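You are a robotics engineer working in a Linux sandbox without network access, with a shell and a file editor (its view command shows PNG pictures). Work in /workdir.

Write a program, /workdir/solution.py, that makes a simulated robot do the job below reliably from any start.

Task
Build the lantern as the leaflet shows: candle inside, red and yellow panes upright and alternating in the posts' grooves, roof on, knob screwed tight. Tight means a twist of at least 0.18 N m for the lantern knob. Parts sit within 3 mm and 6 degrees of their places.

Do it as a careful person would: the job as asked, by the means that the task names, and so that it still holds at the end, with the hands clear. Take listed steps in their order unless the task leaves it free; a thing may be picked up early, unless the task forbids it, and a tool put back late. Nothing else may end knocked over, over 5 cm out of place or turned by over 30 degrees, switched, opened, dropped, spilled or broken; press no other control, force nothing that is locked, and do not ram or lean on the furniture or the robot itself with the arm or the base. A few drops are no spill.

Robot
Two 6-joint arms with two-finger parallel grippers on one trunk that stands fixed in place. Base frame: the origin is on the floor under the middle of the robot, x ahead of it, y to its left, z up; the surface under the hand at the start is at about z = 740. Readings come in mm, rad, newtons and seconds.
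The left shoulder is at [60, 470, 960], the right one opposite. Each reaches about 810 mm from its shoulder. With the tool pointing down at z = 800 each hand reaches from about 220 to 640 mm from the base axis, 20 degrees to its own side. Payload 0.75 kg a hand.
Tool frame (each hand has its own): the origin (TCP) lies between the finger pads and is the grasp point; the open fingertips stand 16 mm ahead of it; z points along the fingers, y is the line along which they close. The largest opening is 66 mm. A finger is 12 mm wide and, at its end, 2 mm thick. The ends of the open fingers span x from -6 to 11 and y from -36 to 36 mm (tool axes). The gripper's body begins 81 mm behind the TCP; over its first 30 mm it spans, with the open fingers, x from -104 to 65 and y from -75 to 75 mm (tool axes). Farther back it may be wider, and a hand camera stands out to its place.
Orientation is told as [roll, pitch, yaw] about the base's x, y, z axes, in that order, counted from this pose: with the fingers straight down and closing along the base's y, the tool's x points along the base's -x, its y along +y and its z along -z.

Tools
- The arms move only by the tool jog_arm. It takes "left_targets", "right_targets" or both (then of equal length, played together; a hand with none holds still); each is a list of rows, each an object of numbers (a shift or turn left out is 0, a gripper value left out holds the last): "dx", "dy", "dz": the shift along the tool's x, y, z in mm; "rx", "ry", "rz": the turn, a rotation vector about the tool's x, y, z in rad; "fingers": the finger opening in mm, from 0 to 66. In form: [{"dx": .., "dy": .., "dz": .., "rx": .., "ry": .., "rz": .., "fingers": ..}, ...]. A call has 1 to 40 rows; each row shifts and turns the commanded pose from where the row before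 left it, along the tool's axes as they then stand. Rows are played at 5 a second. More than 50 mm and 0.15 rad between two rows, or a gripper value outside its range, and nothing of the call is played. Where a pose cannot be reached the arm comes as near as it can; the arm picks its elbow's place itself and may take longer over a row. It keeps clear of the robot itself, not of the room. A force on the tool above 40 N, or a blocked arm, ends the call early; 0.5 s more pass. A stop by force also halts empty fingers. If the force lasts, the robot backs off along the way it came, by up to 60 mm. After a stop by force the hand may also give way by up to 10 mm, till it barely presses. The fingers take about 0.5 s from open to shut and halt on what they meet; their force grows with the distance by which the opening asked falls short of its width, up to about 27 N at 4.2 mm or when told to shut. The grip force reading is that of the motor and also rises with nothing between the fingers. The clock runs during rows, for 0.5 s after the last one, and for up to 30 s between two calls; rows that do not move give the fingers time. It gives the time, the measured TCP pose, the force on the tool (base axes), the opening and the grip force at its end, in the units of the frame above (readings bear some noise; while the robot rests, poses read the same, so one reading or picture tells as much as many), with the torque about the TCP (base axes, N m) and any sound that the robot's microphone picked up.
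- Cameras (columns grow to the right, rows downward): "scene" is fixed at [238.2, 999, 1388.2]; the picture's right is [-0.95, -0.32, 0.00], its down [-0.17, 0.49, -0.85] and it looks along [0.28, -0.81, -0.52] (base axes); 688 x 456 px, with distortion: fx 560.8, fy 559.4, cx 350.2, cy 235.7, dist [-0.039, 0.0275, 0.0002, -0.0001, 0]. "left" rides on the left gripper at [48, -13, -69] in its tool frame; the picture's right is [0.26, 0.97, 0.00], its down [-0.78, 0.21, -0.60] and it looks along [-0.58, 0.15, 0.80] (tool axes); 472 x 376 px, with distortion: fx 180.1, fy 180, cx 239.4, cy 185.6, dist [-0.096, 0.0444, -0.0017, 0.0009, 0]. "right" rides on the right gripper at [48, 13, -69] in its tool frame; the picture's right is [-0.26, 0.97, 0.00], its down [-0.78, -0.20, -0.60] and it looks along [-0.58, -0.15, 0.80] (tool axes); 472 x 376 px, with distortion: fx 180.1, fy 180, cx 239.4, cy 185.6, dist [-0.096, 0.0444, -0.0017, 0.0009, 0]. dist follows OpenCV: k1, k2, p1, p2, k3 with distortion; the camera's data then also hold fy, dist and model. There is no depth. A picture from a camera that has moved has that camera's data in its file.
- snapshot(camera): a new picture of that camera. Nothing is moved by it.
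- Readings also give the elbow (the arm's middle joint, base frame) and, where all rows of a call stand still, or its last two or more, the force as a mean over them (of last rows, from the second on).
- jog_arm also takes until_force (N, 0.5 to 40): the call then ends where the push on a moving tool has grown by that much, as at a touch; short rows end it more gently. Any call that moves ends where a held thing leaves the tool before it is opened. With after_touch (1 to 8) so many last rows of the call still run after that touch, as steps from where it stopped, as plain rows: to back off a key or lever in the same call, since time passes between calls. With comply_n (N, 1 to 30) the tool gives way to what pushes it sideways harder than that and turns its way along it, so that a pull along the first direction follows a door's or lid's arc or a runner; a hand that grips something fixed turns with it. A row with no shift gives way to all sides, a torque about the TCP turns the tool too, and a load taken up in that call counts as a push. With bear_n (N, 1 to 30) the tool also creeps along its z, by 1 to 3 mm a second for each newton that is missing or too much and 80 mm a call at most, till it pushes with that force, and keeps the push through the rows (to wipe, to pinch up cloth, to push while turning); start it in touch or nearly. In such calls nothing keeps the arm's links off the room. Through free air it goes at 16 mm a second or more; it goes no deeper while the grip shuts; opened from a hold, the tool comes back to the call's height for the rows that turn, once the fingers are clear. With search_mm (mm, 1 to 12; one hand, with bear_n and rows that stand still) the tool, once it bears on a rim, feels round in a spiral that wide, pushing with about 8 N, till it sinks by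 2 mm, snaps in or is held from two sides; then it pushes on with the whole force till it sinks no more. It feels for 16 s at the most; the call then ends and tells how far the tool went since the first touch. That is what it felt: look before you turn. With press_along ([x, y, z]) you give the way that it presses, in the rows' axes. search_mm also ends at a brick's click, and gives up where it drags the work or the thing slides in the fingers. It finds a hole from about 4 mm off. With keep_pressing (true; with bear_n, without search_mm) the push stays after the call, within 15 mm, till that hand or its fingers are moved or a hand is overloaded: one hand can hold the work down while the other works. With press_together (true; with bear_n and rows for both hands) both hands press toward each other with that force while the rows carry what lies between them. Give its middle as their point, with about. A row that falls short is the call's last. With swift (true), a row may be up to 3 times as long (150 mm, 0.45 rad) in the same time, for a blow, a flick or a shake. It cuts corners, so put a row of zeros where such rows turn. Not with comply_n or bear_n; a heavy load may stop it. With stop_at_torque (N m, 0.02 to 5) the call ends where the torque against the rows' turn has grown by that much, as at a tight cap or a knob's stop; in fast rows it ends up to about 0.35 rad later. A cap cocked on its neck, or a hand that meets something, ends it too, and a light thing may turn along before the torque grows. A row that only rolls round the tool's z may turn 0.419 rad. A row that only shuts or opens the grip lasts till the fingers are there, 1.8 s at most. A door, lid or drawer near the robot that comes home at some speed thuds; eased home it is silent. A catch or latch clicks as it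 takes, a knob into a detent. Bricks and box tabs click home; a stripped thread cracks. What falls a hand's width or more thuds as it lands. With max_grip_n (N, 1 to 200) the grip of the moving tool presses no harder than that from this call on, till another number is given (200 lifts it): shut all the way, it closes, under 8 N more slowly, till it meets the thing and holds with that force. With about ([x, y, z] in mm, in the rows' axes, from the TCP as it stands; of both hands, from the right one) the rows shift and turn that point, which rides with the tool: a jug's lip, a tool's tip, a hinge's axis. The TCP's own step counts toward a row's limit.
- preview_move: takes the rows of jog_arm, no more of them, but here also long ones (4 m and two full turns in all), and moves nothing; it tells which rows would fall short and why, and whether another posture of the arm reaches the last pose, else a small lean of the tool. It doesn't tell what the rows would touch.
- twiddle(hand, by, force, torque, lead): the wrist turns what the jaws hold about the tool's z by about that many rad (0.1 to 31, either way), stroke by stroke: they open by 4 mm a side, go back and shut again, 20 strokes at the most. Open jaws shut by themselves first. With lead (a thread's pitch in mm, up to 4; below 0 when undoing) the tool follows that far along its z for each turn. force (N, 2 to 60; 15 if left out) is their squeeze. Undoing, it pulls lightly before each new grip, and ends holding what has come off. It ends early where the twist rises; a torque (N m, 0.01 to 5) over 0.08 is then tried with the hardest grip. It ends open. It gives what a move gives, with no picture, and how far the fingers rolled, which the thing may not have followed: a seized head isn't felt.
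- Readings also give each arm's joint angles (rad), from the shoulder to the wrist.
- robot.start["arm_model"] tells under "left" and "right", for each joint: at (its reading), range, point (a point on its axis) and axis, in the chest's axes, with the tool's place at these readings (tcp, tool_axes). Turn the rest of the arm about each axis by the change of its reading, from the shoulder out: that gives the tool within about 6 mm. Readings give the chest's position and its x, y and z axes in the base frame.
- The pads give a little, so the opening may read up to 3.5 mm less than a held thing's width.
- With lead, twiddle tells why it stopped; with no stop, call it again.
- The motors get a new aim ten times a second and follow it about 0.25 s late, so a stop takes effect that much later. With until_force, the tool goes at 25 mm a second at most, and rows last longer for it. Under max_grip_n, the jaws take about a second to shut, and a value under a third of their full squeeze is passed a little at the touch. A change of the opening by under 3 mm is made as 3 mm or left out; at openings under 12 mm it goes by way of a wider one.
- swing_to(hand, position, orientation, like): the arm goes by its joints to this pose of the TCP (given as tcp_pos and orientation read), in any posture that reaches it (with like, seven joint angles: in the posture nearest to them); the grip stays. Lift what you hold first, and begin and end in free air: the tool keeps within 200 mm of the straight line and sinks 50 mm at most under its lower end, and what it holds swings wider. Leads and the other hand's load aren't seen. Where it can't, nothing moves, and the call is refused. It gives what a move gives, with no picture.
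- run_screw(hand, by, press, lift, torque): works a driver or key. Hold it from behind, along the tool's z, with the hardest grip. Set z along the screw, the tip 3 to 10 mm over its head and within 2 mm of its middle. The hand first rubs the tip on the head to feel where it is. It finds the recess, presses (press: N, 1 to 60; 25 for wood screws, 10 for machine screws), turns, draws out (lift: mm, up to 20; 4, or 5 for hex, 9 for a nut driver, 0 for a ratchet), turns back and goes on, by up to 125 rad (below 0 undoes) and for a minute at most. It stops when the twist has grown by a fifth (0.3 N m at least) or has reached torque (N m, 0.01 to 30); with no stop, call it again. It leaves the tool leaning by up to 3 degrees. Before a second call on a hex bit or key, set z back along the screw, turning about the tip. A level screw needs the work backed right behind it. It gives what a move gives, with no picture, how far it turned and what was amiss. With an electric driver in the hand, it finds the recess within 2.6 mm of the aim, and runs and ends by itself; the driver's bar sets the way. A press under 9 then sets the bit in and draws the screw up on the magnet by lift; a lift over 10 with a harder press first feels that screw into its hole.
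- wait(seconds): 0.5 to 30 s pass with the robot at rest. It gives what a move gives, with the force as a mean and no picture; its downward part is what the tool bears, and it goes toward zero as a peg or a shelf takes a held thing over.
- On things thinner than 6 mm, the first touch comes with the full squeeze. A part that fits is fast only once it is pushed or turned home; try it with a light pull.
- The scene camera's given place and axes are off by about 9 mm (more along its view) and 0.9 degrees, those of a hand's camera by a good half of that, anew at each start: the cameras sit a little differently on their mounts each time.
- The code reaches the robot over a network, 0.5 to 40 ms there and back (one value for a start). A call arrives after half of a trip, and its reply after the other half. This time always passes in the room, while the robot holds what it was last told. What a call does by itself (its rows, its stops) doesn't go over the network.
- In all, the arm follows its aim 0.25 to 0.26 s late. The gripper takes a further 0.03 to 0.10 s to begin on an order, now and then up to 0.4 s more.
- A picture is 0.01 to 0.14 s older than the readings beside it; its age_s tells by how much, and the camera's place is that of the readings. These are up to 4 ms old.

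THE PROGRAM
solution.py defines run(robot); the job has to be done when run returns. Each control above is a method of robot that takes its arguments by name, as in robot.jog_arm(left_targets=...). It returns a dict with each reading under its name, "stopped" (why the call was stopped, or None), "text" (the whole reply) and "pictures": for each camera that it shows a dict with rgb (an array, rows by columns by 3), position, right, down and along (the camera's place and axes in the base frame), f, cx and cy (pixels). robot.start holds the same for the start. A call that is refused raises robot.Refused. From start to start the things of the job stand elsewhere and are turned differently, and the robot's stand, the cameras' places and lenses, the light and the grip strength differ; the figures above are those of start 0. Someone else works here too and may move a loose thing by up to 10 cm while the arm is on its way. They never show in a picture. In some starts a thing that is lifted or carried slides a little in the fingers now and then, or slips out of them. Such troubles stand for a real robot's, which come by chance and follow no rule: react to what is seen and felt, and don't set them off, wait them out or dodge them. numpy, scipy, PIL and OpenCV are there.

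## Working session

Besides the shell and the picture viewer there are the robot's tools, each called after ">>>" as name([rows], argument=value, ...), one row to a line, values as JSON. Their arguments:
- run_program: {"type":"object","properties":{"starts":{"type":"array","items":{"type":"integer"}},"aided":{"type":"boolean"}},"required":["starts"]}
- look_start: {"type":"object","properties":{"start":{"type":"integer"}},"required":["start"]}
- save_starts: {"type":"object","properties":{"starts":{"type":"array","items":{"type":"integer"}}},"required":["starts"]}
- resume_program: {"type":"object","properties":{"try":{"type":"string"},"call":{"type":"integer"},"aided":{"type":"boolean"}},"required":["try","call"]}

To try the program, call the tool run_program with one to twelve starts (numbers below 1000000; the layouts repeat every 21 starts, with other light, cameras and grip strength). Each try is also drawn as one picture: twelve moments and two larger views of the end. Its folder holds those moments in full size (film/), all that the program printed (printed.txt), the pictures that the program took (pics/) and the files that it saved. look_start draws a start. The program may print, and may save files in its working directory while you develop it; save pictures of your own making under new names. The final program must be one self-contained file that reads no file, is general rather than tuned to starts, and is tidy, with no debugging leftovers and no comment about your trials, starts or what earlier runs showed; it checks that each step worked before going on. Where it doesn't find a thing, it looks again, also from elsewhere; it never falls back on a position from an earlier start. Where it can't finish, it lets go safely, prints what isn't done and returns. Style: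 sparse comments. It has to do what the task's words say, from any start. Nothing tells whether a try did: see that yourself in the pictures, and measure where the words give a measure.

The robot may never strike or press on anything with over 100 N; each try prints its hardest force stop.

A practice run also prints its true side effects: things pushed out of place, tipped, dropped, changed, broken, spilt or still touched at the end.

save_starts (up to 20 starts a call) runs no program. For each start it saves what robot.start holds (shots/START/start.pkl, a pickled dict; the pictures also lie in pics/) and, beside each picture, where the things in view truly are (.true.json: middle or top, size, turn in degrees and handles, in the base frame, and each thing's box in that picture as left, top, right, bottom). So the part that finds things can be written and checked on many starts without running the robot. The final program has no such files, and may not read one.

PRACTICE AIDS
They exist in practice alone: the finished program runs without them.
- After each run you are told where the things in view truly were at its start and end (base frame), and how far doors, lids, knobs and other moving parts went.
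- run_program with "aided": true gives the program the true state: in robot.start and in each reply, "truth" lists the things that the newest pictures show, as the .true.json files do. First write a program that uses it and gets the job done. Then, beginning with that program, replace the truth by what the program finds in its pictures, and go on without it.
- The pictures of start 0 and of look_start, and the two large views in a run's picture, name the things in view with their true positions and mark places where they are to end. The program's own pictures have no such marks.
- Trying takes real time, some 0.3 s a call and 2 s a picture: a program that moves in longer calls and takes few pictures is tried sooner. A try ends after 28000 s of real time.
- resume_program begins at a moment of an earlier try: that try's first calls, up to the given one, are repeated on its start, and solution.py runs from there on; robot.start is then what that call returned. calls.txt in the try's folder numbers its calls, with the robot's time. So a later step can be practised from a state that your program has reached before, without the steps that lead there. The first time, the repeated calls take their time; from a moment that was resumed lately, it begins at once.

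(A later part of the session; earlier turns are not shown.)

```bash
cd /workdir; cat src/i_job.py; cat src/g_plans.py
```

```text
# ---------------------------------------------------------------- the job

ROOF_SEAT = 132.0
KNOB_SEAT = ROOF_SEAT + ROOF_HEIGHT
THREAD = 5.5
TIGHT = .18


def post_seat(k):
    return turn(rz(k * SIXTH)) @ tf((POST_RING, 0, DECK))


def pane_seat(k):
    return turn(rz((k + .5) * SIXTH)) @ tf((POST_RING * np.cos(SIXTH / 2), 0, DECK), rz(np.pi / 2))


SEATS = [lift(DECK), *map(post_seat, range(6)), *map(pane_seat, range(6)), lift(ROOF_SEAT)]
DONE = Plan(0, None, [])
PANE_TOOLS = np.array([[[[lift(h) @ pane_seat(k) @ flip @ hold.pose for h in (0, POST_TOP + 25)]
                         for hold in PANE_TOP_HOLDS] for flip in turns(2)] for k in range(6)])


class Job(Hands):
    site, arranged, tight = None, False, False

    def handling(self, body):
        return {self.base: BASE_HANDLING, self.roof: ROOF_HANDLING, self.candle: CANDLE_HANDLING,
                self.knob: KNOB_HANDLING}.get(body, POST_HANDLING if body in self.posts else PANE_HANDLING)

    def bring_within_reach(self):
        for body in self.held_parts():
            holder, seat = body.home
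            self.mishaps[body] += 1
            if holder or body is self.base or self.mishaps[body] % 2 == 0:
                return self.let_go(body.holder)
            return self.set_down(body.holder, seat, self.handling(body).level)
        for body in (self.candle, *self.posts, *self.panes, self.knob):
            if body.holder is None and body.tumbled:
                return self.drag(body)
        raise Trouble('a part is out of reach')

    def shift(self, plan):
        if plan is None:
            return self.bring_within_reach()
        self.set_down(self.fetch(plan), plan.target, plan.body is self.base)

    def fit(self, plan, entry):
        if plan is None:
            return self.bring_within_reach()
        seat = inv(self.base.pose()) @ plan.target
        self.insert(self.fetch(plan), seat, entry)

    # Where things go on the table

    def site_cost(self, T):
        """How hard the left arm finds the work on a base that stands at T."""
        cost = strain(self.left.solve(T @ PANE_TOOLS.reshape(-1, 4, 4))).reshape(PANE_TOOLS.shape[:4]).max(3)
        cost = (cost + [hold.cost for hold in PANE_TOP_HOLDS]).min((1, 2))
        return cost.max() + cost.mean()

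    def sites(self):
        """Free places for the base within easy reach of the left arm, as (cost, pose)."""
        (x0, y0), (x1, y1) = self.span
        S = grid(np.arange(x0 + 52, x1 - 100, 10), np.arange(y0 + 100, y1 + 58, 10), circle(6) / 6)
        S = S[(self.reach(self.left, S) < 560) & (self.reach(self.left, S) > 300)]
        corners = ring(100, 6)
        rim = np.linspace(corners, np.roll(corners, 1, 0), 5, endpoint=False).reshape(-1, 2) @ [1, 1j]
        rims = (S[:, :2] @ [1, 1j])[:, None] + rim * np.exp(1j * S[:, 2:])
        small = [b for b in (self.candle, self.knob) if b.holder is None]
        room = self.floor_gaps(np.stack([rims.real, rims.imag], -1), [self.base, *small]).min(1)
        room = np.minimum(room, self.floor_gaps(S[:, :2], [self.base, *small]))
        cost = ((np.maximum(36 - room, 0) / 16) ** 2 + norm(S[:, :2] - self.base.pose()[:2, 3]) / 150
                + np.maximum(x0 + 80 - S[:, 0], 0) / 30 + np.maximum(S[:, 1] + 60 - y1, 0) / 60
                + sum(2.5 * (norm(S[:, :2] - b.middle()[:2]) < 135) for b in small))
        chosen = []
        for cost, k in sorted((cost[k] + self.site_cost(flat(*S[k])), k) for k in np.flatnonzero(room > 11)):
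            if cost < np.inf and len(chosen) < 16 and all(norm(S[k, :2] - T[:2, 3]) > 25 for _, T in chosen):
                chosen.append((cost, flat(*S[k])))
        return chosen

    def spots(self, body):
        """Free places for a thing that is in the way, better the more room they have."""
        (x0, y0), (x1, y1) = self.span
        size = 100 if body is self.base else 22
        S = grid(np.arange(x0 + size * .6 + 15, x1 - size, 30), np.arange(y0 + size, y1 - size, 30))
        room = self.floor_gaps(S, [body]) - size
        if body is not self.base:
            room = np.minimum(room, norm(S - (self.base.pose() if self.site is None else self.site)[:2, 3]) - 100 - size)
        reach = self.reach(self.left, S) if body is self.base else np.minimum(*(self.reach(a, S) for a in self.arms))
        cost = ((np.maximum((40 if body is self.base else 100) - room, 0) / 45) ** 2 + np.maximum(reach - 500, 0) / 45
                + np.maximum(380 - reach, 0) / 45 + norm(S - body.middle()[:2]) / 400)
        chosen = []
        for k in np.argsort(cost):
            if room[k] > 20 and len(chosen) < 12 and all(norm(S[k] - xy) > 50 for _, xy in chosen):
                chosen.append((cost[k], S[k]))
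        return chosen

    def set_aside(self, body, onward=None, limit=np.inf):
        """A plan to move a thing to a free spot, if given one from which onward() finds a plan within the limit."""
        options, handling = [], self.handling(body)
        for cost, xy in self.spots(body):
            targets = [flat(*xy, 0) @ handling.spins]
            if body is self.knob:
                targets += [flat(*xy, yaw) @ lying(KNOB) @ handling.spins for yaw in circle(8)]
            options += [(cost, group) for group in targets]
        best = None
        for _ in range(14):
            if not options:
                break
            targets = np.concatenate([group for _, group in options])
            plan = self.choose([body], handling, targets, costs=np.repeat([c for c, _ in options], len(handling.spins)))
            if plan is None or plan.cost + 3 > limit or onward is None:
                return best if onward else plan
            with self.supposing({body: (None, plan.target)}):
                rest = onward()
            if rest and plan.cost + rest.cost < limit:
                best, limit = plan, plan.cost + rest.cost - 1
            options = [(c, group) for c, group in options if np.abs(group - plan.target).max((1, 2)).min() > 1e-6]
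        return best

    def mount(self, body, plan_for, entry):
        """Fits a thing, or first moves it to where that is easier."""
        plan = plan_for()
        detour = self.set_aside(body, plan_for, plan.cost - 1 if plan else np.inf) if (
            plan is None or plan.cost > 11) else None
        if detour:
            return self.shift(detour)
        self.fit(plan, entry)

    # The steps

    def graspable(self, body, site=None, built=False):
        """Whether a hand can get at the candle or the knob, with the bare base or the lantern at a site."""
        places = {}
        if site is not None:
            margin = unit(body.middle() - site[:3, 3]) * [1, 1, 0] * (20 if built else 5)
            places[self.base] = None, tf(margin) @ site
        if built:
            places.update({part: (self.base, seat) for part, seat in zip([self.candle, *self.posts, *self.panes, self.roof], SEATS)})
        with self.supposing(places):
            return any(plan for arm in self.arms
                       for plan in self.first_grasps(Space(self, arm, alone=True), body, self.handling(body)))

    def hindered(self, body, site):
        moving = norm(site - self.base.pose()).max() > 0
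        return (moving and norm(body.middle()[:2] - site[:2, 3]) < 135
                or not self.graspable(body, site, built=body is self.knob))

    def arrange(self):
        """Moves one thing so that the base comes within easy reach and the lantern will not bar a hand's way."""
        here, best = self.base.pose(), (np.inf,)
        small = {body: self.graspable(body) for body in (self.candle, self.knob) if body.holder is None}
        for cost, site in sorted([(self.site_cost(here) - (1.5 if self.site is None else 6), here), *self.sites()], key=first):
            if cost < best[0]:
                hindered = [body for body in small if self.hindered(body, site)]
                cost += sum(2.5 if small[body] else 4 if self.graspable(body, site) else 30 for body in hindered)
                best = min(best, (cost, site, hindered), key=first)
        if best[0] == np.inf:
            raise Trouble('there is no room for the base within reach')
        cost, self.site, hindered = best
        print('site', self.site[:2, 3].round(), f'cost {cost:.1f} now {self.site_cost(here):.1f}', [b.name for b in hindered])  #dev
        for body in hindered:
            if small[body]:
                return self.shift(self.set_aside(body, lambda: None if self.hindered(body, self.site) else DONE))
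        for body in hindered:
            if not self.graspable(body, self.site):
                return self.shift(self.set_aside(self.base, lambda: DONE if self.graspable(body) else None))
        if self.site is not here:
            return self.shift(self.choose([self.base], BASE_HANDLING, self.site @ turns(6)) or self.set_aside(self.base))
        self.arranged = True

    def candle_plan(self):
        return self.choose([self.candle], CANDLE_HANDLING, self.base.pose() @ lift(DECK) @ turns(48), ROD_TOP - DECK)

    def mount_candle(self):
        self.mount(self.candle, self.candle_plan, ROD_TOP - DECK)

    def loose(self, parts):
        return [part for part in parts if part.holder is not self.base]

    def due(self, parts):
        """The parts to choose from: one that is in a hand comes first, then those that have strayed."""
        return ([p for p in parts if p.holder in self.arms] or [p for p in parts if p.holder is None and self.graspable(p)]
                or self.loose(parts))

    def free_seats(self, parts, seat):
        taken = [p.seat[:3, 3] for p in parts if p.holder is self.base]
        return [k for k in range(6) if all(norm(seat(k)[:3, 3] - p) > 20 for p in taken)]

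    def mount_post(self):
        seats = sorted((self.base.pose() @ post_seat(k) for k in self.free_seats(self.posts, post_seat)),
                       key=lambda T: -self.reach(self.left, T[:3, 3]))
        plan = self.choose(self.due(self.posts), POST_HANDLING, seats, TENON, 5 * np.arange(len(seats)))
        if plan and plan.body.tumbled:
            return self.find_front(self.fetch(plan))
        self.fit(plan, TENON)

    def pane_plan(self, shape, parity):
        seats = [self.base.pose() @ pane_seat(k) @ flip for k in self.free_seats(self.panes, pane_seat)
                 if k % 2 == parity for flip in turns(2)]
        return self.choose([p for p in self.due(self.panes) if p.shape is shape], PANE_HANDLING, seats, POST_TOP)

    def mount_pane(self):
        self.fit(cheapest([self.pane_plan(PANES[RED], 0), self.pane_plan(PANES[YELLOW], 1)]), POST_TOP)

    def mount_roof(self):
        seats = self.base.pose() @ lift(ROOF_SEAT) @ turns(6)
        self.fit(self.choose([self.roof], ROOF_HANDLING, seats, 66), ROD_TOP - ROOF_SEAT - 6)

    def knob_plan(self):
        return self.choose([self.knob], KNOB_HANDLING, self.base.pose() @ lift(KNOB_SEAT + THREAD) @ turns(12), 10)

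    def mount_knob(self):
        self.mount(self.knob, self.knob_plan, ROD_TOP - KNOB_SEAT - THREAD)

    def grip_knob(self, arm, roll):
        """Takes the knob on the rod anew with the wrist at a roll; returns the torque of the wrist's own friction."""
        knob, hold = self.knob, KNOB_HANDLING.holds[0]
        self.moved(arm, arm.roll(roll - .12 - arm.q[5], .41) or arm.roll(.12, .05))
        friction = arm.torque()
        knob.put(self.base, lift(max(knob.local()[2, 3], KNOB_SEAT)), [.1, .1, 1.5, .003, .003, 0])
        self.sight(arm, knob)
        G = knob.pose() @ turn(rz(yaw_of(inv(knob.pose()) @ arm.pose() @ inv(hold.pose)))) @ hold.pose
        if norm(twist(arm.pose(), G)[:3]) > 4:
            self.move(arm, G, step=9)
        arm.settle(G, PINCH, 1.2, 3, 1.2)
        arm.grip(0)
        if not hold.fits(arm.opening):
            # Seen from above, the bare boss of the roof can pass for the knob.
            self.withdraw(arm, 45)
            self.hunt(knob)
            raise Trouble('the knob has come off the rod')
        self.move(arm, lift(-2.5) @ arm.pose(), learn=0)
        return friction

    def tighten(self):
        hold = KNOB_HANDLING.holds[0]
        ways = taking(self.knob.pose() @ turns(24) @ hold.pose)
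        options = [(cost + norm(twist(arm.pose(), ways[k, 2])) / 100, arm, ways[k, 2]) for arm in self.arms
                   for cost, k in Space(self, arm, alone=True).ranked(ways, 40)]
        if not options:
            raise Trouble('the knob is out of reach')
        _, arm, G = min(options, key=first)
        self.park(self.other(arm))
        if norm(twist(arm.pose(), G)[:3]) > 45:
            self.go(arm, G @ lift(-35), 42)
        snug, frictions, heights = False, [], []
        for _ in range(14):
            arm.grip(42)
            frictions.append(self.grip_knob(arm, 0 if snug else -2.65))
            heights.append(self.knob.local()[2, 3] - KNOB_SEAT)
            print(f'   knob h={heights[-1]:.1f} friction={frictions[-1]} snug={snug} t={arm.reply["time"]:.0f}')  #dev
            run_down = heights[-1] < max(.6 * THREAD, max(heights) - .6 * THREAD)
            if snug and run_down and self.nip_up(arm) - np.median(frictions) > TIGHT + .02:
                self.tight = True
                return self.withdraw(arm, 45)
            snug = arm.roll(2.7 - arm.q[5], .2, stop_at_torque=.12) is not None
        raise Trouble('the knob does not come tight')

    def nip_up(self, arm):
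        """Turns on until the fingers have slid over a few ridges of the knob; returns the torque that they reached."""
        torques = []
        for _ in range(20):
            self.moved(arm, arm.roll(.04, .02))
            torques.append(arm.torque())
        print('   torques', np.round(torques, 2), arm.reply[arm.name + '_grip_force'])  #dev
        return np.mean(sorted(torques)[-3:])

    def undone(self):
        groups = {'candle': [self.candle], 'posts': self.posts, 'panes': self.panes, 'roof': [self.roof], 'knob': [self.knob]}
        return [name for name, parts in groups.items() if self.loose(parts)] + ['tightening'] * (not self.tight)

    def held_parts(self):
        return [body for body in self.bodies if body.holder in self.arms]

    def next_step(self):
        if any(self.mishaps[body.grasp] > (3 if body in self.posts + self.panes else 1) for body in self.held_parts()):
            return self.bring_within_reach
        if not self.arranged and self.loose(self.panes) and self.held_parts() in ([], [self.base]):
            return self.arrange
        return {'candle': self.mount_candle, 'posts': self.mount_post, 'panes': self.mount_pane, 'roof': self.mount_roof,
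                'knob': self.mount_knob, 'tightening': self.tighten}[self.undone()[0]]

    def free(self, arm):
        if Route(Space(self, arm), arm.opening, ()).room(arm.q) < 8:
            self.withdraw(arm, 45)

    def recover(self):
        """Frees the empty hands, and finds what has slipped from them or been moved."""
        reply = self.robot.wait(seconds=1)
        for arm in self.arms:
            arm.read(reply)
            body = self.held(arm)
            if body and not body.grasp.hold.fits(arm.opening):
                holder, seat = body.home
                fell_back = holder is not None and norm((holder.pose() @ seat - body.pose())[:3, 3]) < NEAR_HOME
                body.put(*(body.home if fell_back else (None, tf((*body.middle()[:2], TABLE_Z)))))
                body.missing = True
            elif body:
                body.missing = False
                self.note_hold(body)
        for arm in self.arms:
            if self.held(arm) is None:
                self.free(arm)
        for body in self.bodies:
            if body.missing:
                if not (body.holder and self.confirm(body)):
                    self.hunt(body)
                self.stand_back()

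    def hunt(self, body):
        """Looks for a thing all over the table. If it is not there, its seat is looked at again next time."""
        holder, seat = body.holder, body.seat
        self.arranged, body.tumbled = False, True
        self.mishaps[body.name] += 1
        try:
            for thing in (self.roof, self.pane_rack, self.post_rack, self.base) if body is self.knob else ():
                near = norm((thing.middle() - body.middle())[:2]) < 130 * self.mishaps[body.name]
                if thing.holder is None and near and self.find_knob_on(thing):
                    return
            (self.find_fallen if body in self.posts + self.panes else self.find)(body)
        except Trouble:
            if holder:
                body.put(holder, seat)
                body.tumbled = False
            raise

    def let_go(self, arm):
        """Puts whatever the hand holds down on the table as it is."""
        body, space = self.held(arm), Space(self, arm, alone=True)
        X, level = self.bulk(body, np.eye(4)), self.handling(body).level
        shifts = [xy - X.mean(0)[:2] for _, xy in self.spots(body) if not level]
        for shift in shifts + sorted(grid(*[np.arange(-300, 301, 15)] * 2), key=norm):
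            drop = tf((*shift, TABLE_Z + 1 - X[:, 2].min()))
            G, middle = drop @ arm.pose(), apply(drop, X.mean(0))
            on_table = self.within_bounds(middle) and self.brink(middle) < .4
            if (on_table and strain(arm.solve(G)) < np.inf and space.room(G, hand_balls(arm.opening)) > 0
                    and self.floor_gaps(X[:, :2] + shift, []).min() > 5):
                self.go(arm, lift(30) @ G, level=level)
                self.move(arm, lift(-9 * arm.laden) @ G, step=6, learn=0)
                body.put(None, G @ body.local())
                self.doubt(body, 3)
                return self.withdraw(arm)
        raise Trouble(f'there is no place to put the {body.name} down')

    def build(self):
        failures, sound = Counter(), True
        while self.undone():
            try:
                if not sound:
                    self.recover()
                latest, self.plan, sound = self.plan and self.plan.body, None, True
                self.watch(latest)
                self.next_step()()
            except (*SETBACKS, self.robot.Refused) as trouble:
                tb(self, trouble)  #dev
                stage, sound = sum(body.holder is self.base for body in self.bodies), False
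                failures[stage] += 1
                if failures[stage] > (12 if stage else 20) or failures.total() > 55:
                    raise
                self.mishaps.update(body.grasp for body in self.held_parts())
                for grasp in self.plan.grasps if self.plan and self.plan.body.holder is not self.base else ():
                    self.mishaps[grasp.arm, grasp.hold] += 1.5


def run(robot):
    job = Job(robot)
    try:
        job.survey()
        job.build()
    except (*SETBACKS, robot.Refused) as trouble:
        print(f'Not done: {", ".join(job.undone())}; {trouble}.')
    for arm in job.arms:
        with suppress(*SETBACKS, robot.Refused):
            (job.let_go if job.held(arm) else job.free)(arm)
    job.stand_back()
# ---------------------------------------------------------------- choosing how to carry a thing

class Hold:
    """A way to pinch a thing: the tool's pose in the thing's frame. Only a final hold serves to put it down."""

    def __init__(self, point, heading, tilt, width, cost=0.0, final=True, short=0.0):
        self.pose = leaning(point, heading, np.radians(tilt)) @ tf(-PINCH - short * UP)
        self.tilt, self.width, self.cost, self.final = tilt, width, cost, final
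        self.opening = min(width + 20 - 2 * short, 66)

    def fits(self, opening):
        return max(self.width - 4.5, .7) < opening < self.width + 3.5

    def balls(self, opening):
        B = hand_balls(opening)
        return np.c_[apply(self.pose, B[:, :3]), B[:, 3]]


class Handling:
    """The holds for a kind of thing, which looks the same after each of so many equal turns.

    The rescues are further holds with which to pick it up after a fall."""

    def __init__(self, holds, spins, level=False, rescues=()):
        self.holds, self.spins, self.level, self.rescues = holds, turns(spins), level, list(rescues)

    @lru_cache(None)
    def passes(self, given):
        """The (cost, hold, spin) with which the other hand can take the thing over."""
        options, A = [], given.balls(given.width)
        for hold in () if self.level else self.holds:
            B = np.vstack([hold.balls(hold.width), hold.balls(hold.opening)])
            for spin in self.spins[::max(len(self.spins) // 8, 1)]:
                gaps = cdist(A[:, :3], apply(spin, B[:, :3])) - A[:, 3:] - B[:, 3]
                fingers, hands = gaps.min(), gaps[np.ix_(A[:, 3] > 11, B[:, 3] > 11)].min()
                if fingers > 5 and hands > 20:
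                    options.append((hold.cost + (max(45 - hands, 0) / 25) ** 2 + (max(11 - fingers, 0) / 3) ** 2, hold, spin))
        return options


class Grasp:
    """One hand's turn at a thing. If it takes over from the other hand, meeting is where that one holds it."""

    def __init__(self, arm, hold, spin):
        self.arm, self.hold, self.spin, self.meeting = arm, hold, spin, None


class Plan:
    def __init__(self, cost, body, grasps, target=None):
        self.cost, self.body, self.grasps, self.target = cost, body, grasps, target

    def __lt__(self, other):
        return self.cost < other.cost


def cheapest(plans):
    return min((plan for plan in plans if plan), default=None)


def axis_holds(height, width, tilts, headings=(0,), **options):
    return [Hold((0, 0, height), heading, tilt, width, cost, **options)
            for tilt, cost in tilts.items() for heading in headings]


BASE_HANDLING = Handling(
    axis_holds(ROD_TOP - 26, 6, {0: .3, -15: .2, 20: .5, -30: 0, -45: 0, -60: .3, -75: 1, 40: 1.5, 60: 2.5, 75: 3}, circle(3) / 6)
    + axis_holds(ROD_TOP - 76, 6, {-45: 0, -55: .3, -75: 1, 45: 1.5}, circle(3) / 6), 6, level=True)
ROOF_HANDLING = Handling(axis_holds(
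    47, 34, {0: 0, -15: .4, 15: .4, -30: 1, 30: 1, -42: 2, 42: 2}, circle(3) / 6), 6, level=True)
CANDLE_HANDLING = Handling(
    axis_holds(36, 32, {60: .3, 72: .6}) + axis_holds(28, 32, {60: .6, 72: .9})
    + axis_holds(58, 32, {sign * tilt: tilt / 150 for tilt in (0, 25, 42, 48, 54, 60, 66, 72) for sign in (1, -1)})
    + axis_holds(58, 32, {56: 4, -56: 4}, short=3), 72,
    rescues=[hold for height in (10, 28, 58) for hold in axis_holds(
        height, 32, dict.fromkeys((90, -90, 115, -115, 135, -135, 180)[:4 if height > 10 else 7], 1), final=False)])
KNOB_HANDLING = Handling(
    [Hold((-PINCH[0], 0, 10), 0, 0, 28)]
    + axis_holds(9, 28, {90: 0, -90: 0, 110: .3, -110: .3, 130: .8, -128: .8, 70: .5, -70: .5, 180: 0}, final=False)
    + axis_holds(9, 28, {sign * tilt: 2 for tilt in (60, 80, 100, 120, 140) for sign in (1, -1)}, final=False, short=3.5)
    + axis_holds(11, 28, {25: .3, -25: .3, 45: .6, -38: .6}, final=False), 48)
POST_HANDLING = Handling(
    [Hold((0, 0, POST_TOP - 18), np.pi / 2 + k * SIXTH, tilt, 18, (tilt / 25) ** 2 + (k % 3 > 0) + (tilt < 0))
     for k in range(6) for tilt in (0, -15, 15, -30, 30)]
    + axis_holds(20, 18, {90: 2, -90: 2, 125: 2, -125: 2}, np.pi / 2 + circle(6), final=False), 1,
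    rescues=[Hold((0, 0, height), k * SIXTH / 2, tilt, 18 if k % 2 else 20, abs(height - 50) / 40 + abs(abs(tilt) - 90) / 50, False)
             for k in range(12) for height in (14, 50, 72, 98) for tilt in (90, -90, 65, -65, 115, -115, 135, -135, 45, -45)])
PANE_TOP_HOLDS = [Hold((3, 0, PANE_HEIGHT - 16), heading, tilt, 3, cost) for heading, tilt, cost in (
    (0, 0, 0), (0, -12, 0), (0, -25, .6), (0, -38, 1.5), (np.pi, 22, .6), (np.pi, 35, 1.2))]
PANE_HANDLING = Handling(PANE_TOP_HOLDS + [
    Hold((-19, 0, height), heading, tilt, 3, cost, final=False) for heading, tilt, height, cost in (
        (0, 78, 72, 0), (0, 70, 70, .3), (0, 85, 78, .3), (0, 60, 70, .6), (0, 45, 85, 1),
        (np.pi, -60, 80, .5), (np.pi, -45, 85, .8))], 2,
    rescues=[Hold((0, -5 - abs(abs(tilt) - 90) / 14, height), np.sign(tilt) * np.pi / 2, tilt, PANE_WIDTH,
                  abs(height - 45) / 40 + abs(abs(tilt) - 90) / 20, False)
             for height in (12, 30, 54, 96) for tilt in (90, -90, 70, -70, 110, -110, 50, -50, 130, -130)]
    + [Hold((x, 0, height), 0, tilt, 3, 1, False) for x, height, tilt in (
        (0, 16, 180), (0, 16, 150), (0, 16, -150), (-19, 25, 90), (19, 25, -90), (-19, 25, 125), (19, 25, -125))])

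MEETING_TURNS = Rotation.from_euler('yxz', grid(circle(16), (-.35, 0, .35), (-.5, 0, .5))).as_matrix()
MEETING_PLACES = grid((330, 400, 470, 530), (-110, 0, 110), (960, 1040))


def taking(G):
    return np.stack([G @ lift(-50), G @ lift(-22), G, lift(25) @ G], -3)


def placing(G, entry):
    return np.stack([lift(entry + 20) @ G, lift(entry / 2) @ G, G, G @ lift(-35)], -3)


class Planner(Rescue):
    def first_grasps(self, space, body, handling):
        if body.holder is space.arm:
            yield Plan(0, body, [body.grasp])
        holds = handling.holds + (handling.rescues if body.holder is None and body.tumbled else [])
        for hold in () if body.holder in self.arms else holds:
            G = body.pose() @ handling.spins @ hold.pose
            slope = np.abs(G[:, 2, 1])
            costs = hold.cost + 6 * slope
            if body is self.base:
                # From far out it has to be slid, and tips less with a low grip.
                costs += space.arm.overreach(G) * (hold.pose[2, 3] / 400) ** 3
            options = space.ranked(taking(G), hold.opening, np.where(slope > .45, np.inf, costs))
            open_above = ((cost, k) for cost, k in options
                          if all(space.room(lift(h) @ G[k], HAND_BALLS) > 4 for h in (12, 36, 48, 60, 75)))
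            for cost, k in islice(open_above, 6 if handling.level else 1):
                yield Plan(cost + self.mishaps[space.arm, hold], body, [Grasp(space.arm, hold, handling.spins[k])])

    def meeting(self, spaces, body, giver, taker):
        """The (cost, pose) of the thing in the air at which it passes most easily from hand to hand."""
        tools = {giver.arm: giver.hold.pose, taker.arm: taker.spin @ taker.hold.pose}
        across = apply(tools[self.left], (0, 0, -HAND)) - apply(tools[self.right], (0, 0, -HAND))
        R = MEETING_TURNS @ Rotation.align_vectors([(0, 1, 0)], [across])[0].as_matrix()
        M = np.tile(np.eye(4), (len(MEETING_PLACES), len(R), 1, 1))
        M[..., :3, :3], M[..., :3, 3] = R, MEETING_PLACES[:, None] - R @ giver.hold.pose[:3, 3]
        M = M.reshape(-1, 4, 4)
        guess, best = (1 - M[:, 2, 2]) / 2 + 1.5 * self.brink(M[:, :3, 3]), (np.inf, None)
        ways = {arm: np.stack([M @ G @ lift(-55), M @ G], 1) for arm, G in tools.items()}
        postures = {arm: arm.solve(way.reshape(-1, 4, 4)).reshape(-1, 2, 6) for arm, way in ways.items()}
        for Q in postures.values():
            guess = guess + np.maximum(strain(Q[:, 0]), strain(Q[:, 1]))
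        for k in np.argsort(guess)[:60]:
            if guess[k] >= best[0] - .2:
                break
            if spaces[giver.arm].gaps(np.pad(apply(M[k], body.shape.points), ((0, 0), (0, 1)))).min() > 25:
                cost = guess[k] + sum(spaces[arm].tightness(postures[arm][k], ways[arm][k], 45, 30) for arm in tools)
                best = min(best, (cost, M[k]), key=first)
        return best

    def can_carry(self, space, body, grasp, target, entry):
        G = body.pose() @ grasp.spin @ grasp.hold.pose
        start = G if body.holder is grasp.arm else lift(25) @ G
        ends = grasp.arm.solve(np.array([start, lift(entry + 20) @ target @ grasp.hold.pose]))
        route = Route(space, grasp.hold.width, self.bulk(body, G), level=True)
        return np.isfinite(ends).all() and route.find(*ends, 25) is not None

    def choose(self, bodies, handling, targets, entry=None, costs=0.0):
        """The easiest plan to bring one of some like things to one of the targets, if need be from hand to hand.

        With an entry the targets are seats that begin to engage at that height, else places on the table."""
        without = {body: {arm: Space(self, arm, [body], alone=True) for arm in self.arms} for body in [None, *bodies]}
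        queue = sorted(plan for space in without[None].values() for body in bodies
                       for plan in self.first_grasps(space, body, handling))
        done, best = set(), Plan(np.inf, None, [])
        while queue and queue[0].cost < best.cost - .2:
            plan = heappop(queue)
            body, last, after = plan.body, plan.grasps[-1], without[plan.body]
            if (last.arm, last.hold) in done:
                continue
            if len(plan.grasps) > 1 and last.meeting is None:
                more, last.meeting = self.meeting(after, body, plan.grasps[-2], last)
                heappush(queue, Plan(plan.cost + more, body, plan.grasps))
                continue
            if not handling.level:
                done.add((last.arm, last.hold))
            if last.hold.final or entry is None:
                ways = placing(np.array(targets) @ last.hold.pose, entry or 10)
                for cost, k in after[last.arm].ranked(ways, last.hold.width + 12, plan.cost + costs, best.cost):
                    if not handling.level or self.can_carry(after[last.arm], body, last, targets[k], entry or 10):
                        best = Plan(cost, body, plan.grasps, targets[k])
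                        break
            for cost, hold, spin in handling.passes(last.hold) if len(plan.grasps) < 3 else ():
                taker = Grasp(self.other(last.arm), hold, spin)
                heappush(queue, Plan(plan.cost + 3 + cost + self.mishaps[taker.arm, hold], body, plan.grasps + [taker]))
        return best if best.grasps else None
```

```bash
cd /workdir; cat src/d_arm.py src/e_space.py src/b_shapes.py; cat dev/cov.py
```

```text
# ---------------------------------------------------------------- the arms

UPPER_ARM, FOREARM, HAND = np.array([59.55, 0, 300.0]), 300.0, 199.7
FRICTION = np.array([3.3, 11, 7, 1.5, 1.5, 5]) * 1e-3
LADEN_FRICTION, LADEN_SAG = np.array([[1, 1.6, 1.7, 1, 1, 1], [1, 2.1, 1.9, 4.5, 3.5, 1]])
JITTER = np.array([1.2, 1.5, 1.8, 2.5, 2.5, 2.5]) * 1e-3
LOW = np.array([-3.0, -1.7, .3, -3.0, .1, -2.95])
HIGH = np.array([3.0, 1.205, 2.9, 3.0, 2.14, 2.95])
PINCH, TIP = np.array([[3.5, 0, 10], [3.5, 0, 16]])


def within_limits(q):
    return ((q > LOW) & (q < HIGH)).all()


def balls(lo, hi, r):
    """Rows of x, y, z and radius that fill a box."""
    counts = np.ceil((np.subtract(hi, lo) - 2 * r) / (1.4 * r) - .01).astype(int) + 1
    X = grid(*[np.linspace(a + r, b - r, n) if n > 1 else [(a + b) / 2] for a, b, n in zip(lo, hi, counts)])
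    return np.c_[X, np.full(len(X), r)]


def finger_balls(z):
    x0, x1, y0, y1 = (np.interp(z, (-85, -48, -14, 16), v) for v in (
        (-26, -26, -12, -1.4), (36, 26, 14.4, 8.5), (0, 5, 3, 0), (26, 31, 14.8, 2.4)))
    r = (y1 - y0) / 2
    return [(x, y0 + r, z, r) for x in np.linspace(x0 + r, x1 - r, 3)]


FINGER_BALLS = np.vstack([finger_balls(z) for z in (14.5, 9, 2, -7, -18, -31, -46, -66)])
HAND_BALLS = np.vstack([
    balls((-31, -78, -103), (38, 78, -78), 12.5), balls((-36, -30, -205), (33, 30, -100), 30),
    balls((-109, -27, -138), (-50, 27, -78), 14), balls((34, -26, -90), (68, 26, -59), 12), (0, 0, -HAND, 48)])


def hand_balls(opening):
    finger = FINGER_BALLS + [0, opening / 2, 0, 0]
    return np.vstack([finger, finger * [1, -1, 1, 1], HAND_BALLS])


class Camera:
    """A camera on a hand or in the room, with the unknown error of its mount."""

    def __init__(self, belief, name, arm, told, sigma):
        self.belief, self.name, self.arm, self.mount = belief, name, arm, told
        belief.reset(name + ' camera', sigma)

    def pose(self):
        d = self.belief[self.name + ' camera']
        T = self.mount @ tf(d[:3], mat(d[3:]))
        return T if self.arm is None else self.arm.pose() @ T

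    def names(self):
        return [self.name + ' camera'] + ([] if self.arm is None else self.arm.names())


class Arm:
    """One arm. Joint vectors are readings; poses are true ones, as far as the belief knows them."""

    def __init__(self, robot, belief, name):
        self.robot, self.belief, self.name = robot, belief, name
        self.side = 1 if name == 'left' else -1
        self.signs = np.array([-self.side, 1, 1, -self.side, 1, -self.side])
        model, chest = robot.start['arm_model'][name], robot.start['chest position']
        self.shoulder = np.round(np.add(model['point'][1], chest))
        belief.reset(name + ' zeros', [.02, .012, .012, .06, .05, .06])
        belief.reset(name + ' stand', [9, 7, 4, .004, .004])
        self.command, self.lag, self.way, self.laden = None, np.zeros((2, 6)), np.zeros(6), False
        self.read(robot.start)
        told = View(robot.start['pictures'][name]).told
        self.camera = Camera(belief, name, self, inv(self.chain(self.q)) @ told, [4, 4, 8, .008, .008, .008])
        self.tips = {side: Body(belief, f'{name} finger {side}', FINGERTIPS[side]) for side in (1, -1)}

    def chain(self, q):
        upper = rz(q[0]) @ ry(q[1])
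        fore = upper @ ry(q[2])
        R = fore @ rz(q[3]) @ ry(q[4]) @ rz(q[5])
        return tf(self.shoulder + upper @ UPPER_ARM + fore[:, 2] * FOREARM + R[:, 2] * HAND, R)

    def unchain(self, T):
        """The joint angles for a tool pose, or a stack of them, with the elbow up; NaN out of reach."""
        x, y, z = (T[..., :3, 3] - T[..., :3, 2] * HAND - self.shoulder).T
        upper, crook = norm(UPPER_ARM), np.arctan2(UPPER_ARM[0], UPPER_ARM[2])
        cos = (x * x + y * y + z * z - upper ** 2 - FOREARM ** 2) / (2 * upper * FOREARM)
        bend, pan = np.arccos(np.where(np.abs(cos) > 1, np.nan, cos)), np.arctan2(y, x)
        slant = np.arctan2(np.hypot(x, y), z) + np.arctan2(upper * np.sin(bend), FOREARM + upper * np.cos(bend))
        X, Y, Z = T[..., 0, :3].T, T[..., 1, :3].T, T[..., 2, :3].T
        X, Y = X * np.cos(pan) + Y * np.sin(pan), Y * np.cos(pan) - X * np.sin(pan)
        X, Z = X * np.cos(slant) - Z * np.sin(slant), Z * np.cos(slant) + X * np.sin(slant)
        return np.array([pan, slant - bend - crook, bend + crook, np.arctan2(Y[2], X[2]),
                         np.arctan2(np.hypot(X[2], Y[2]), Z[2]), np.arctan2(Z[1], -Z[0])]).T

    def stand(self):
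        d = self.belief[self.name + ' stand']
        return tf(self.shoulder + d[:3], rx(d[3]) @ ry(d[4])) @ tf(-self.shoulder)

    def pose_at(self, q):
        return self.stand() @ self.chain(q + self.belief[self.name + ' zeros'] + self.belief[self.name + ' jitter'])

    def pose(self):
        return self.pose_at(self.q)

    def names(self):
        return [self.name + part for part in (' zeros', ' stand', ' jitter')]

    def solve(self, T):
        """The readings at which the tool truly has the pose T."""
        return self.unchain(inv(self.stand()) @ T) - self.belief[self.name + ' zeros'] - self.belief[self.name + ' jitter']

    def joints_for(self, T):
        q = self.solve(T)
        if not within_limits(q):
            raise Trouble(f'the {self.name} arm cannot reach a pose')
        return q

    def balls(self, q, T, opening, load=()):
        """The arm as balls in the room, with the points of a load given in the tool's frame."""
        B = np.vstack([hand_balls(opening), np.c_[np.reshape(load, (-1, 3)), np.zeros(len(load))]])
        elbow = self.shoulder + rz(q[0]) @ ry(q[1]) @ UPPER_ARM
        links = np.vstack([np.linspace(self.shoulder, elbow, 6), np.linspace(elbow, apply(T, (0, 0, -HAND)), 8)[1:-1]])
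        return np.vstack([np.c_[apply(T, B[:, :3]), B[:, 3]], np.c_[links, np.full(len(links), 45)]])

    def read(self, reply):
        q = np.array(reply[self.name + '_joint angles'], float)[[0, 1, 3, 4, 5, 6]] * self.signs
        roll, pitch, yaw = reply[self.name + '_orientation']
        other = self.unchain(tf(reply[self.name + '_tcp_pos'], rz(yaw) @ ry(pitch) @ rx(roll) @ DOWN))
        self.q = (q + other) / 2 if np.abs(other - q).max() < .008 else q
        self.opening = reply[self.name + '_grip_width']
        self.reply = reply
        self.belief.reset(self.name + ' jitter', JITTER)

    def sag(self, q):
        """How far each joint's aim has to lead for the arm's own weight and, when laden, that of the base."""
        upper, fore = np.sin(q[1] + .2), np.sin(q[1] + q[2])
        forearm = rz(q[0]) @ ry(q[1] + q[2])
        load = np.cross(self.chain(q)[:3, 2], -UP)
        pitch, roll, wrist = load @ forearm[:, 1], load @ forearm[:, 2], load @ (forearm @ rz(q[3]))[:, 1]
        own = -1e-3 * np.array([0, 14 * upper + 8 * fore + 3 * pitch, 13 * fore + 2 * pitch, 6 * roll, 6 * wrist, 0])
        return own * (LADEN_SAG if self.laden else 1)

    def overreach(self, T):
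        """By how many mm the hand, at a tool pose or a stack of them, is too far out to lift the base with ease."""
        weight = T[..., :2, 3] - .6 * HAND * T[..., :2, 2]
        return np.maximum(norm(weight - self.shoulder[:2]) + (915 - T[..., 2, 3]) / 8 - 540, 0)

    def aim_for(self, q, way):
        lag = np.where(way > 0, self.lag[0], np.where(way < 0, self.lag[1], self.lag.mean(0)))
        return q + self.sag(q) + way * FRICTION * (LADEN_FRICTION if self.laden else 1) + lag

    def take_over(self):
        """At the start and after a stop, gives the arm an aim that is known, close to where it stands."""
        if self.command is not None:
            return
        self.command = self.q + self.sag(self.q)
        T = self.chain(self.command)
        like = np.insert(self.command * self.signs, 2, 0)
        with suppress(self.robot.Refused):
            self.read(self.robot.swing_to(
                hand=self.name, position=T[:3, 3].tolist(), like=like.tolist(),
                orientation=Rotation.from_matrix(T[:3, :3] @ DOWN).as_euler('xyz').tolist()))

    def send(self, aims, fingers=None, **options):
        """Plays a list of joint aims. Returns why it was stopped, if it was."""
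        self.take_over()
        rows, last = [], self.command
        for aim in aims:
            A, B = self.chain(last), self.chain(aim)
            d = twist(A, B)
            count = int(max(norm(d[:3]) / 46, norm(d[3:]) / .14)) + 1
            for k in range(count):
                step = inv(self.chain(last + (aim - last) * k / count)) @ self.chain(last + (aim - last) * (k + 1) / count)
                rows.append(dict(zip(('dx', 'dy', 'dz', 'rx', 'ry', 'rz'), np.r_[step[:3, 3], rv(step[:3, :3])].tolist())))
            last = aim
        if fingers is not None:
            rows[0]['fingers'] = float(fingers)
        self.command = last
        return self.play(rows, **options)

    def play(self, rows, **options):
        for k in range(0, len(rows), 40):
            reply = self.robot.jog_arm(**{self.name + '_targets': rows[k:k + 40]}, **options)
            self.read(reply)
            if reply['stopped'] or 'out of reach' in reply['text']:
                self.command = None
                return reply['stopped'] or 'out of reach'
        if 'bear_n' in options:
            self.command = None
        return None

    def roll(self, angle, step, **options):
        """Turns the hand about its own axis and nothing else."""
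        self.take_over()
        count = int(abs(angle) / step) + 1
        self.command = self.command + [0, 0, 0, 0, 0, angle]
        self.way[5] = np.sign(angle)
        return self.play([{'rz': float(angle / count)}] * count, **options)

    def follow(self, path, fingers=None, learn=.3, **options):
        """Goes through a list of joint vectors, one a row, leading each joint by its friction."""
        aims, last, way = [], self.q, np.zeros(6)
        for k, q in enumerate(path):
            ahead = path[min(k + 1, len(path) - 1)] - last
            moving = np.abs(ahead) > 1.2e-3
            way = np.where(moving, np.sign(ahead), way)
            last = np.where(moving, q, last)
            aims.append(self.aim_for(q, way))
        start, self.way = self.q, way
        stopped = self.send(aims, fingers, **options)
        if learn and not stopped:
            miss = np.clip(path[-1] - self.q, -.01, .01) * (np.abs(self.q - start) > 3e-3)
            self.lag += learn * miss * np.array([way > 0, way < 0])
        return stopped

    def move(self, poses, step=30, **options):
        """Goes straight from pose to pose, slowing down at the last."""
        line = [self.pose()]
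        for T in poses:
            start, d = line[-1], twist(line[-1], T)
            count = int(max(norm(d[:3]) / step, norm(d[3:]) / .13)) + 1
            line += [between(start, T, (k + 1) / count) for k in range(count)]
        line[-1:] = [between(*line[-2:], share) for share in (.7, .92, 1)]
        path = [*np.clip(self.solve(np.array(line[1:-1])), LOW, HIGH), self.joints_for(line[-1])]
        if not np.abs(np.diff([self.q, *path], axis=0)).max() < .6:
            raise Trouble(f'the wrist of the {self.name} arm would flip')
        return self.follow(path, **options)

    def settle(self, T, point=(0, 0, 0), within=1.0, tries=9, height=2.0):
        """Nudges the tool until its point lies within so many mm, sideways, of where the pose T has it."""
        self.take_over()
        goal = self.joints_for(T)
        for attempt in range(tries):
            miss = apply(self.pose_at(goal), point) - apply(self.pose(), point)
            gap, slant = goal - self.q, norm(twist(self.pose(), self.pose_at(goal))[3:])
            if max(norm(miss[:2]) / within, abs(miss[2]) / height, slant / .015) < max(attempt / 3, 1):
                return True
            way = np.sign(gap) * (np.abs(gap) > np.array([1, 2, 2.5, 1.5, 2, 5]) * 1e-3)
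            aim = np.where(way == 0, self.command,
                           np.where(way == self.way, self.command + .8 * gap, self.aim_for(goal - .2 * gap, way)))
            self.way = np.where(way == 0, self.way, way)
            if self.send([aim]):
                break
        return False

    def grip(self, opening):
        self.take_over()
        return self.send([self.command] * 3, opening)

    def push(self):
        return self.reply[self.name + '_wrist_force'][2]

    def torque(self):
        return self.reply[self.name + '_moment'][2]
# ---------------------------------------------------------------- keeping clear

def strain(q):
    """How awkward a posture is: stretched out, or near a wrist's limit or dead point."""
    _, shoulder, elbow, swivel, pitch, roll = q.T
    excess = [shoulder - .9, 8 * (shoulder - 1.11), .95 - elbow, .7 - pitch, 3 * (.35 - pitch), pitch - 1.65, abs(roll) - 2.5]
    cost = ((np.maximum(excess, 0) / .3) ** 2).sum(0)
    fine = ((q > [-2, -1.5, .45, -2.4, .2, -2.82]) & (q < [2, 1.19, 2.75, 2.4, 2, 2.82])).all(-1)
    return np.where(fine, cost + (swivel / 1.8) ** 2 + (roll / 4) ** 2, np.inf)


def station(T):
    """A tool pose as the wrist's place and three angles."""
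    return np.r_[apply(T, (0, 0, -HAND)), lean_of(T)]


def station_pose(s):
    return leaning(s[:3], *s[3:]) @ lift(HAND)


def steps(a, b):
    return np.linspace(a, b, int(np.abs((b - a) / [.04, .04, .05, .08, .08, .12]).max()) + 2)[1:]


class Space:
    """The things round one arm, as they stand now."""

    def __init__(self, cell, arm, ignore=(), alone=False):
        self.arm = arm
        wall = np.array([[-1, 0, 0], UP]), np.array([-240, TABLE_Z + ROD_TOP] if cell.span is None else [-cell.wall(), 1150])
        planes = [(UP[None], np.array([TABLE_Z])), wall]
        planes += [(solid.normals, solid.offsets) for solid in STAND.solids]
        other = cell.other(arm)
        for body in cell.placed():
            T = body.pose()
            if body.root().holder is not arm and body.root() not in ignore and body not in ignore:
                for solid in body.shape.solids:
                    normals = solid.bounds @ T[:3, :3].T
                    planes.append((normals, (apply(T, solid.corners) @ normals.T).max(0)))
        self.normals, self.offsets = (np.concatenate(v) for v in zip(*planes))
        self.starts = np.cumsum([0] + [len(offsets) for _, offsets in planes[:-1]])
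        self.other = None if alone else other.balls(other.q, other.pose(), other.opening)

    def gaps(self, B):
        gaps = np.maximum.reduceat(self.normals @ B[:, :3].T - self.offsets[:, None], self.starts).min(0)
        if self.other is not None:
            gaps = np.minimum(gaps, (cdist(B[:, :3], self.other[:, :3]) - self.other[:, 3]).min(1))
        return gaps - B[:, 3]

    def room(self, T, B):
        return self.gaps(np.c_[apply(T, B[:, :3]), B[:, 3]]).min()

    def tightness(self, postures, poses, opening, wish=14):
        room = np.inf
        for q, T in zip(postures, poses):
            B = self.arm.balls(q, T, opening)
            gaps = self.gaps(B)
            if gaps.min() < .5:
                return np.inf
            room = min(room, gaps[B[:, 3] > 8].min())
        return (1.5 * max(1 - room / wish, 0)) ** 2

    def ranked(self, ways, opening, extra=0.0, limit=np.inf):
        """Yields (cost, index), easiest first, for those ways (a few poses each) that the hand can pass."""
        postures = self.arm.solve(ways.reshape(-1, 4, 4))
        costs = strain(postures).reshape(ways.shape[:2]).max(1) + extra
        postures = postures.reshape(*ways.shape[:2], 6)
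        smooth = np.abs(np.diff(postures, axis=1)).max((1, 2)) < 1.2
        queue = sorted((costs[k], k, False) for k in np.flatnonzero(smooth & (costs < limit)))
        while queue and queue[0][0] < limit:
            cost, k, checked = heappop(queue)
            if checked:
                yield cost, k
            else:
                heappush(queue, (cost + self.tightness(postures[k], ways[k], opening), k, True))


class Route:
    """The search for a free way between two postures. On a level way the tool keeps its tilt."""

    def __init__(self, space, opening, load, level=False):
        self.space, self.arm, self.opening, self.load, self.level = space, space.arm, opening, load, level

    def balls(self, q):
        return self.arm.balls(q, self.arm.pose_at(q), self.opening, self.load)

    def room(self, q):
        return self.space.gaps(self.balls(q)).min()

    def height(self, q):
        return station(self.arm.pose_at(q))[2] - self.arm.shoulder[2]

    def free(self, way, *ends):
        """Whether the way gains room as it leaves its ends, and keeps it."""
        ends = [(self.balls(q), self.room(q)) for q in ends]
        for q in [*way[::4], *way]:
            B = self.balls(q)
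            due = min(14, *[room - 1.5 + .15 * norm(B[:, :3] - end[:, :3]).max() for end, room in ends])
            if self.space.gaps(B).min() < due:
                return False
        return True

    def rungs_above(self, q):
        """Postures a little higher than q, the best first; drawn inward where the arm's reach ends."""
        s = station(self.arm.pose_at(q))
        out, longest = s[:3] - self.arm.shoulder + 20 * UP, max(norm(s[:3] - self.arm.shoulder), 585)
        for side in [np.zeros(2), *ring(8, 8)]:
            xy = (out[:2] + side) * min(np.sqrt(longest ** 2 - out[2] ** 2) / norm(out[:2] + side), 1)
            exact = self.arm.solve(station_pose(np.r_[self.arm.shoulder + [*xy, out[2]], s[3:]]))
            rung = np.clip(exact, LOW + .02, HIGH - .02)
            if np.abs(rung - q).max() < .5 and not (self.level and norm(rung - exact) > 0):
                yield rung, .1 * norm(side)
        if not self.level:
            for bend in (0, .04):
                yield q + [0, -.035 - bend / 2, bend, 0, 0, 0], 1.0

    def ladder(self, q):
        """Postures above one another that give way to things, and the heights of their wrists."""
        rungs, heights, least = [q], [self.height(q)], min(self.room(q) - 1.5, 6)
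        while heights[-1] < 400 and len(rungs) < 40:
            most, best = least, None
            for q, cost in self.rungs_above(rungs[-1]):
                room = min(self.room(q), self.room((q + rungs[-1]) / 2) + 1, 16) - cost
                if room > most:
                    most, best = room, q
                if most >= 15:
                    break
            if best is None:
                break
            rungs.append(best)
            heights.append(max(heights[-1], self.height(best)))
        return rungs, heights

    def bridge(self, a, b, detour):
        if not self.level:
            middle = np.clip((a + b) / 2 + detour * [.2, .2, .25, .5, .4, .3], LOW + .15, HIGH - .15)
            return np.vstack([steps(a, middle), steps(middle, b)])
        A, B = station(self.arm.pose_at(a)), station(self.arm.pose_at(b))
        B[3] = A[3] + min(wrap(B[3] - A[3]) + np.array([-2, 0, 2]) * np.pi,
                          key=lambda spin: abs(spin + (b - a) @ [-1, 0, 0, .5, 0, 1]))
        t = np.linspace(0, 1, int(norm((B - A) / [15, 15, 15, .05, .05, .05])) + 8)[1:, None]
        S = A + t * (B - A) + np.sin(np.pi * t) * detour * [70, 70, 0, .5, 0, 0]
        poses = np.array([station_pose(s) for s in S])
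        way, overreach = self.arm.solve(poses), self.arm.overreach(poses)
        smooth = within_limits(way) and np.abs(np.diff([a, *way, b], axis=0)).max() < .3
        return way if smooth and overreach.max() < overreach[[0, -1]].max() + 10 else None

    def find(self, start, goal, attempts):
        (up, ups), (down, downs) = self.ladder(start), self.ladder(goal)
        rng, floor = np.random.default_rng(0), max(ups[0], downs[0])
        heights = [-np.inf, min(ups[0], downs[0]) + 60, *np.arange(floor, max(ups[-1], downs[-1]) + 40, 40)]
        for attempt in range(attempts):
            height = heights[attempt % len(heights)]
            i, j = min(np.searchsorted(ups, height), len(up) - 1), min(np.searchsorted(downs, height), len(down) - 1)
            bridge = self.bridge(up[i], down[j], rng.normal(0, min(attempt // len(heights) / 4, 1.3), 6))
            if bridge is not None and self.free(bridge, up[i], down[j]):
                return np.array([*up[:i + 1], *bridge, *down[:j][::-1]])
        return None

    def pace(self, way):
        """Spreads a way over rows, slower near things and at its ends."""
        B = np.array([self.balls(q) for q in way])
        length = norm(np.diff(B[..., :3], axis=0)).max(1)
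        gone = np.cumsum(length) - length / 2
        room = np.array([self.space.gaps(b).min() for b in B])
        speed = np.minimum(.4 * (room[1:] + room[:-1]), 8 + .5 * np.minimum(2 * gone, length.sum() - gone))
        rows = np.maximum(length / np.clip(speed, 9, 25 if self.level else 46), norm(np.diff(way, axis=0)) / .14)
        clock = np.r_[0, np.cumsum(rows + 1e-6)]
        return np.array([np.interp(np.linspace(0, clock[-1], int(clock[-1]) + 2)[1:], clock, q) for q in way.T]).T
# ---------------------------------------------------------------- the parts

# Colours are relative to the white of the table; ANY stands for one that cannot be foreseen.
WOOD, GOLD, RED, PINE = (.5, .26, .22), (.82, .6, .15), (.8, .16, .1), (.9, .73, .5)
YELLOW, STEEL = (1.05, .85, .42), (.7, .68, .65)
BLACK, GREY, ANY = (.05, .03, .03), (.2, .19, .18), (np.nan,) * 3

DECK, ROD_TOP, POST_RING = 29.0, 200.0, 72.0
TENON, POST_TOP = 14.0, 112.0
PANE_WIDTH, PANE_HEIGHT = 62.0, 108.0
CANDLE_HEIGHT, ROOF_HEIGHT = 70.0, 56.0


def lathe(colour, *profile, sides=16, lid=None):
    return [Solid(ring(r0, sides), z0, z1, colour, top=ring(r1, sides), smooth=True, lid=lid)
            for (r0, z0), (r1, z1) in zip(profile, profile[1:])]


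BASE = Shape(
    Solid(ring(100, 6), 0, 5.9, GOLD), Solid(ring(92.9, 6), 5.9, DECK, WOOD),
    *lathe(STEEL, (3, DECK), (3, ROD_TOP), sides=12),
    *[Solid(rect(11.7, 7.6, POST_RING), DECK - 1, DECK + .02, BLACK, at=turn(rz(a))) for a in circle(6)])
ROOF = Shape(
    Solid(ring(104, 6), 9, 12, RED), Solid(ring(104, 6), 12, 38, RED, top=ring(17, 6)),
    *lathe(ANY, (17, 33), (17, ROOF_HEIGHT), sides=24, lid=GOLD),
    *[Solid(rect(14, 5, 105), 3, 16, GOLD, at=turn(rz(a)), mute=True) for a in circle(6)])
POST_RACK = Shape(Solid(rect(100.2, 170), 0, 22.3, PINE))
PANE_RACK = Shape(Solid(rect(270.2, 110), 0, 20.3, PINE))
POST = Shape(*[Solid(section, 0, POST_TOP, WOOD) for section in (
    [(9, -5.2), (9, 5.2), (0, 10.4), (0, -10.4)], [(0, 10.4), (-2.8, 8.8), (0, 4)], [(0, -4), (-2.8, -8.8), (0, -10.4)],
    [(-3.7, -2.5), (-3.7, 2.5), (-6.2, 6.8), (-9, 5.2), (-9, -5.2), (-6.2, -6.8)],
    [(0, -4.6), (0, 4.6), (-3.8, 2.5), (-3.8, -2.5)])],
    Solid(rect(11, 7), 2 - TENON, 0, WOOD), Solid(rect(7.5, 3.5), -TENON, 2 - TENON, WOOD, top=rect(11, 7)))
PANES = {colour: Shape(Solid(rect(PANE_WIDTH, 3), 0, PANE_HEIGHT, colour)) for colour in (RED, YELLOW, ANY)}
CANDLE, LYING_CANDLE = [Shape(
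    *lathe(GOLD, (16.8, 0), (16.8, 15.2)), *lathe(side, (16.2, 15.2), (16.2, CANDLE_HEIGHT), lid=lid),
    *lathe(GREY, (3.7, CANDLE_HEIGHT - 1), (3.7, CANDLE_HEIGHT + .02), sides=12))
    for side, lid in (((1.13, 1.06, .95), (1.15, 1.12, 1.08)), ((1.3, 1.24, 1.15), (.85, .78, .68)))]
KNOB = Shape(*lathe(GOLD, (13.8, 0), (13.8, 18.2), (6.4, 25.5), (7.8, 32), (.6, 40.4)),
             *lathe(BLACK, (3.6, -.02), (3.6, 1), sides=12))
STAND = Shape(Solid(rect(400, 1400, -6), 0, 843, ANY),
              *[Solid(rect(260, 220, 45, y), 843, 895, ANY) for y in (470, -470)])


def finger_section(side, x0, x1, y0, y1):
    return rect(x1 - x0, y1 - y0, (x0 + x1) / 2, side * (y0 + y1) / 2)


FINGERTIPS = {side: Shape(
    Solid(finger_section(side, -12, 14.4, 3, 14.8), -14, 16, GREY, top=finger_section(side, -1.4, 8.5, .1, 1.6)),
    Solid(finger_section(side, -14, 16, 2, 17), -20, -13, ANY, mute=True)) for side in (1, -1)}
FINGERS = {side: Shape(
    Solid(finger_section(side, -26, 22, 5.5, 28), -45, 16, ANY, top=finger_section(side, -1.4, 8.5, 0, 1.6)),
    Solid(finger_section(side, -26, 24, 7, 27), -61, -45, ANY, top=finger_section(side, -26, 27, 6, 29)),
    Solid(finger_section(side, -26, 17, 0, 26), -85, -61, ANY, top=finger_section(side, -26, 24, 7, 27)))
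    for side in (1, -1)}
import os; os.environ['OMP_NUM_THREADS']=os.environ['OPENBLAS_NUM_THREADS']='1'
import io,contextlib,sys
from dbg import *
c=undump('../runs/071_start215/ck/c73.pkl')[0]
class Go(Exception): pass
def park(*a): raise Go
c.park=park
def can_drag(b):
    try:
        with contextlib.redirect_stdout(io.StringIO()): c.drag(b)
    except Go: return True
    except Trouble: return False
if __name__=='__main__':
  print([(c.reach(a,c.candle.middle()).round(),c.belief[a.name+' stand'].round(3),c.belief[a.name+' zeros'].round(3)) for a in c.arms],c.candle.middle(),c.span,can_drag(c.candle))
  for b in c.bodies:
    if b.holder is None: b.put(None,flat(400,-900,0))
  c.span=np.array([[300,-400],[900,600.]])
  for b,rest in ((c.candle,lying(CANDLE)),(c.candle,np.eye(4)),(c.knob,lying(KNOB)),(c.knob,np.eye(4)),(c.posts[0],lying(POST)),(c.panes[0],lift(1.5)@turn(rz(np.pi/2)@rx(np.pi/2))@lift(-54))):
    b.tumbled=True; print(b.name,'D=660..790 by 10')
    for phi in (0,45,90,135,180) if rest is not None and abs(rest[2,2])<.9 else (0,):
        s=''
        for D in range(660,791,10):
            a=-.37; b.put(None,flat(60+D*np.cos(a),470+D*np.sin(a),a+np.radians(phi))@rest)
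            s+='G' if c.graspable(b) else 'd' if can_drag(b) else '.'
        print('  ',f'{phi:3d}',s,flush=True)
    b.put(None,flat(400,-900,0))
```

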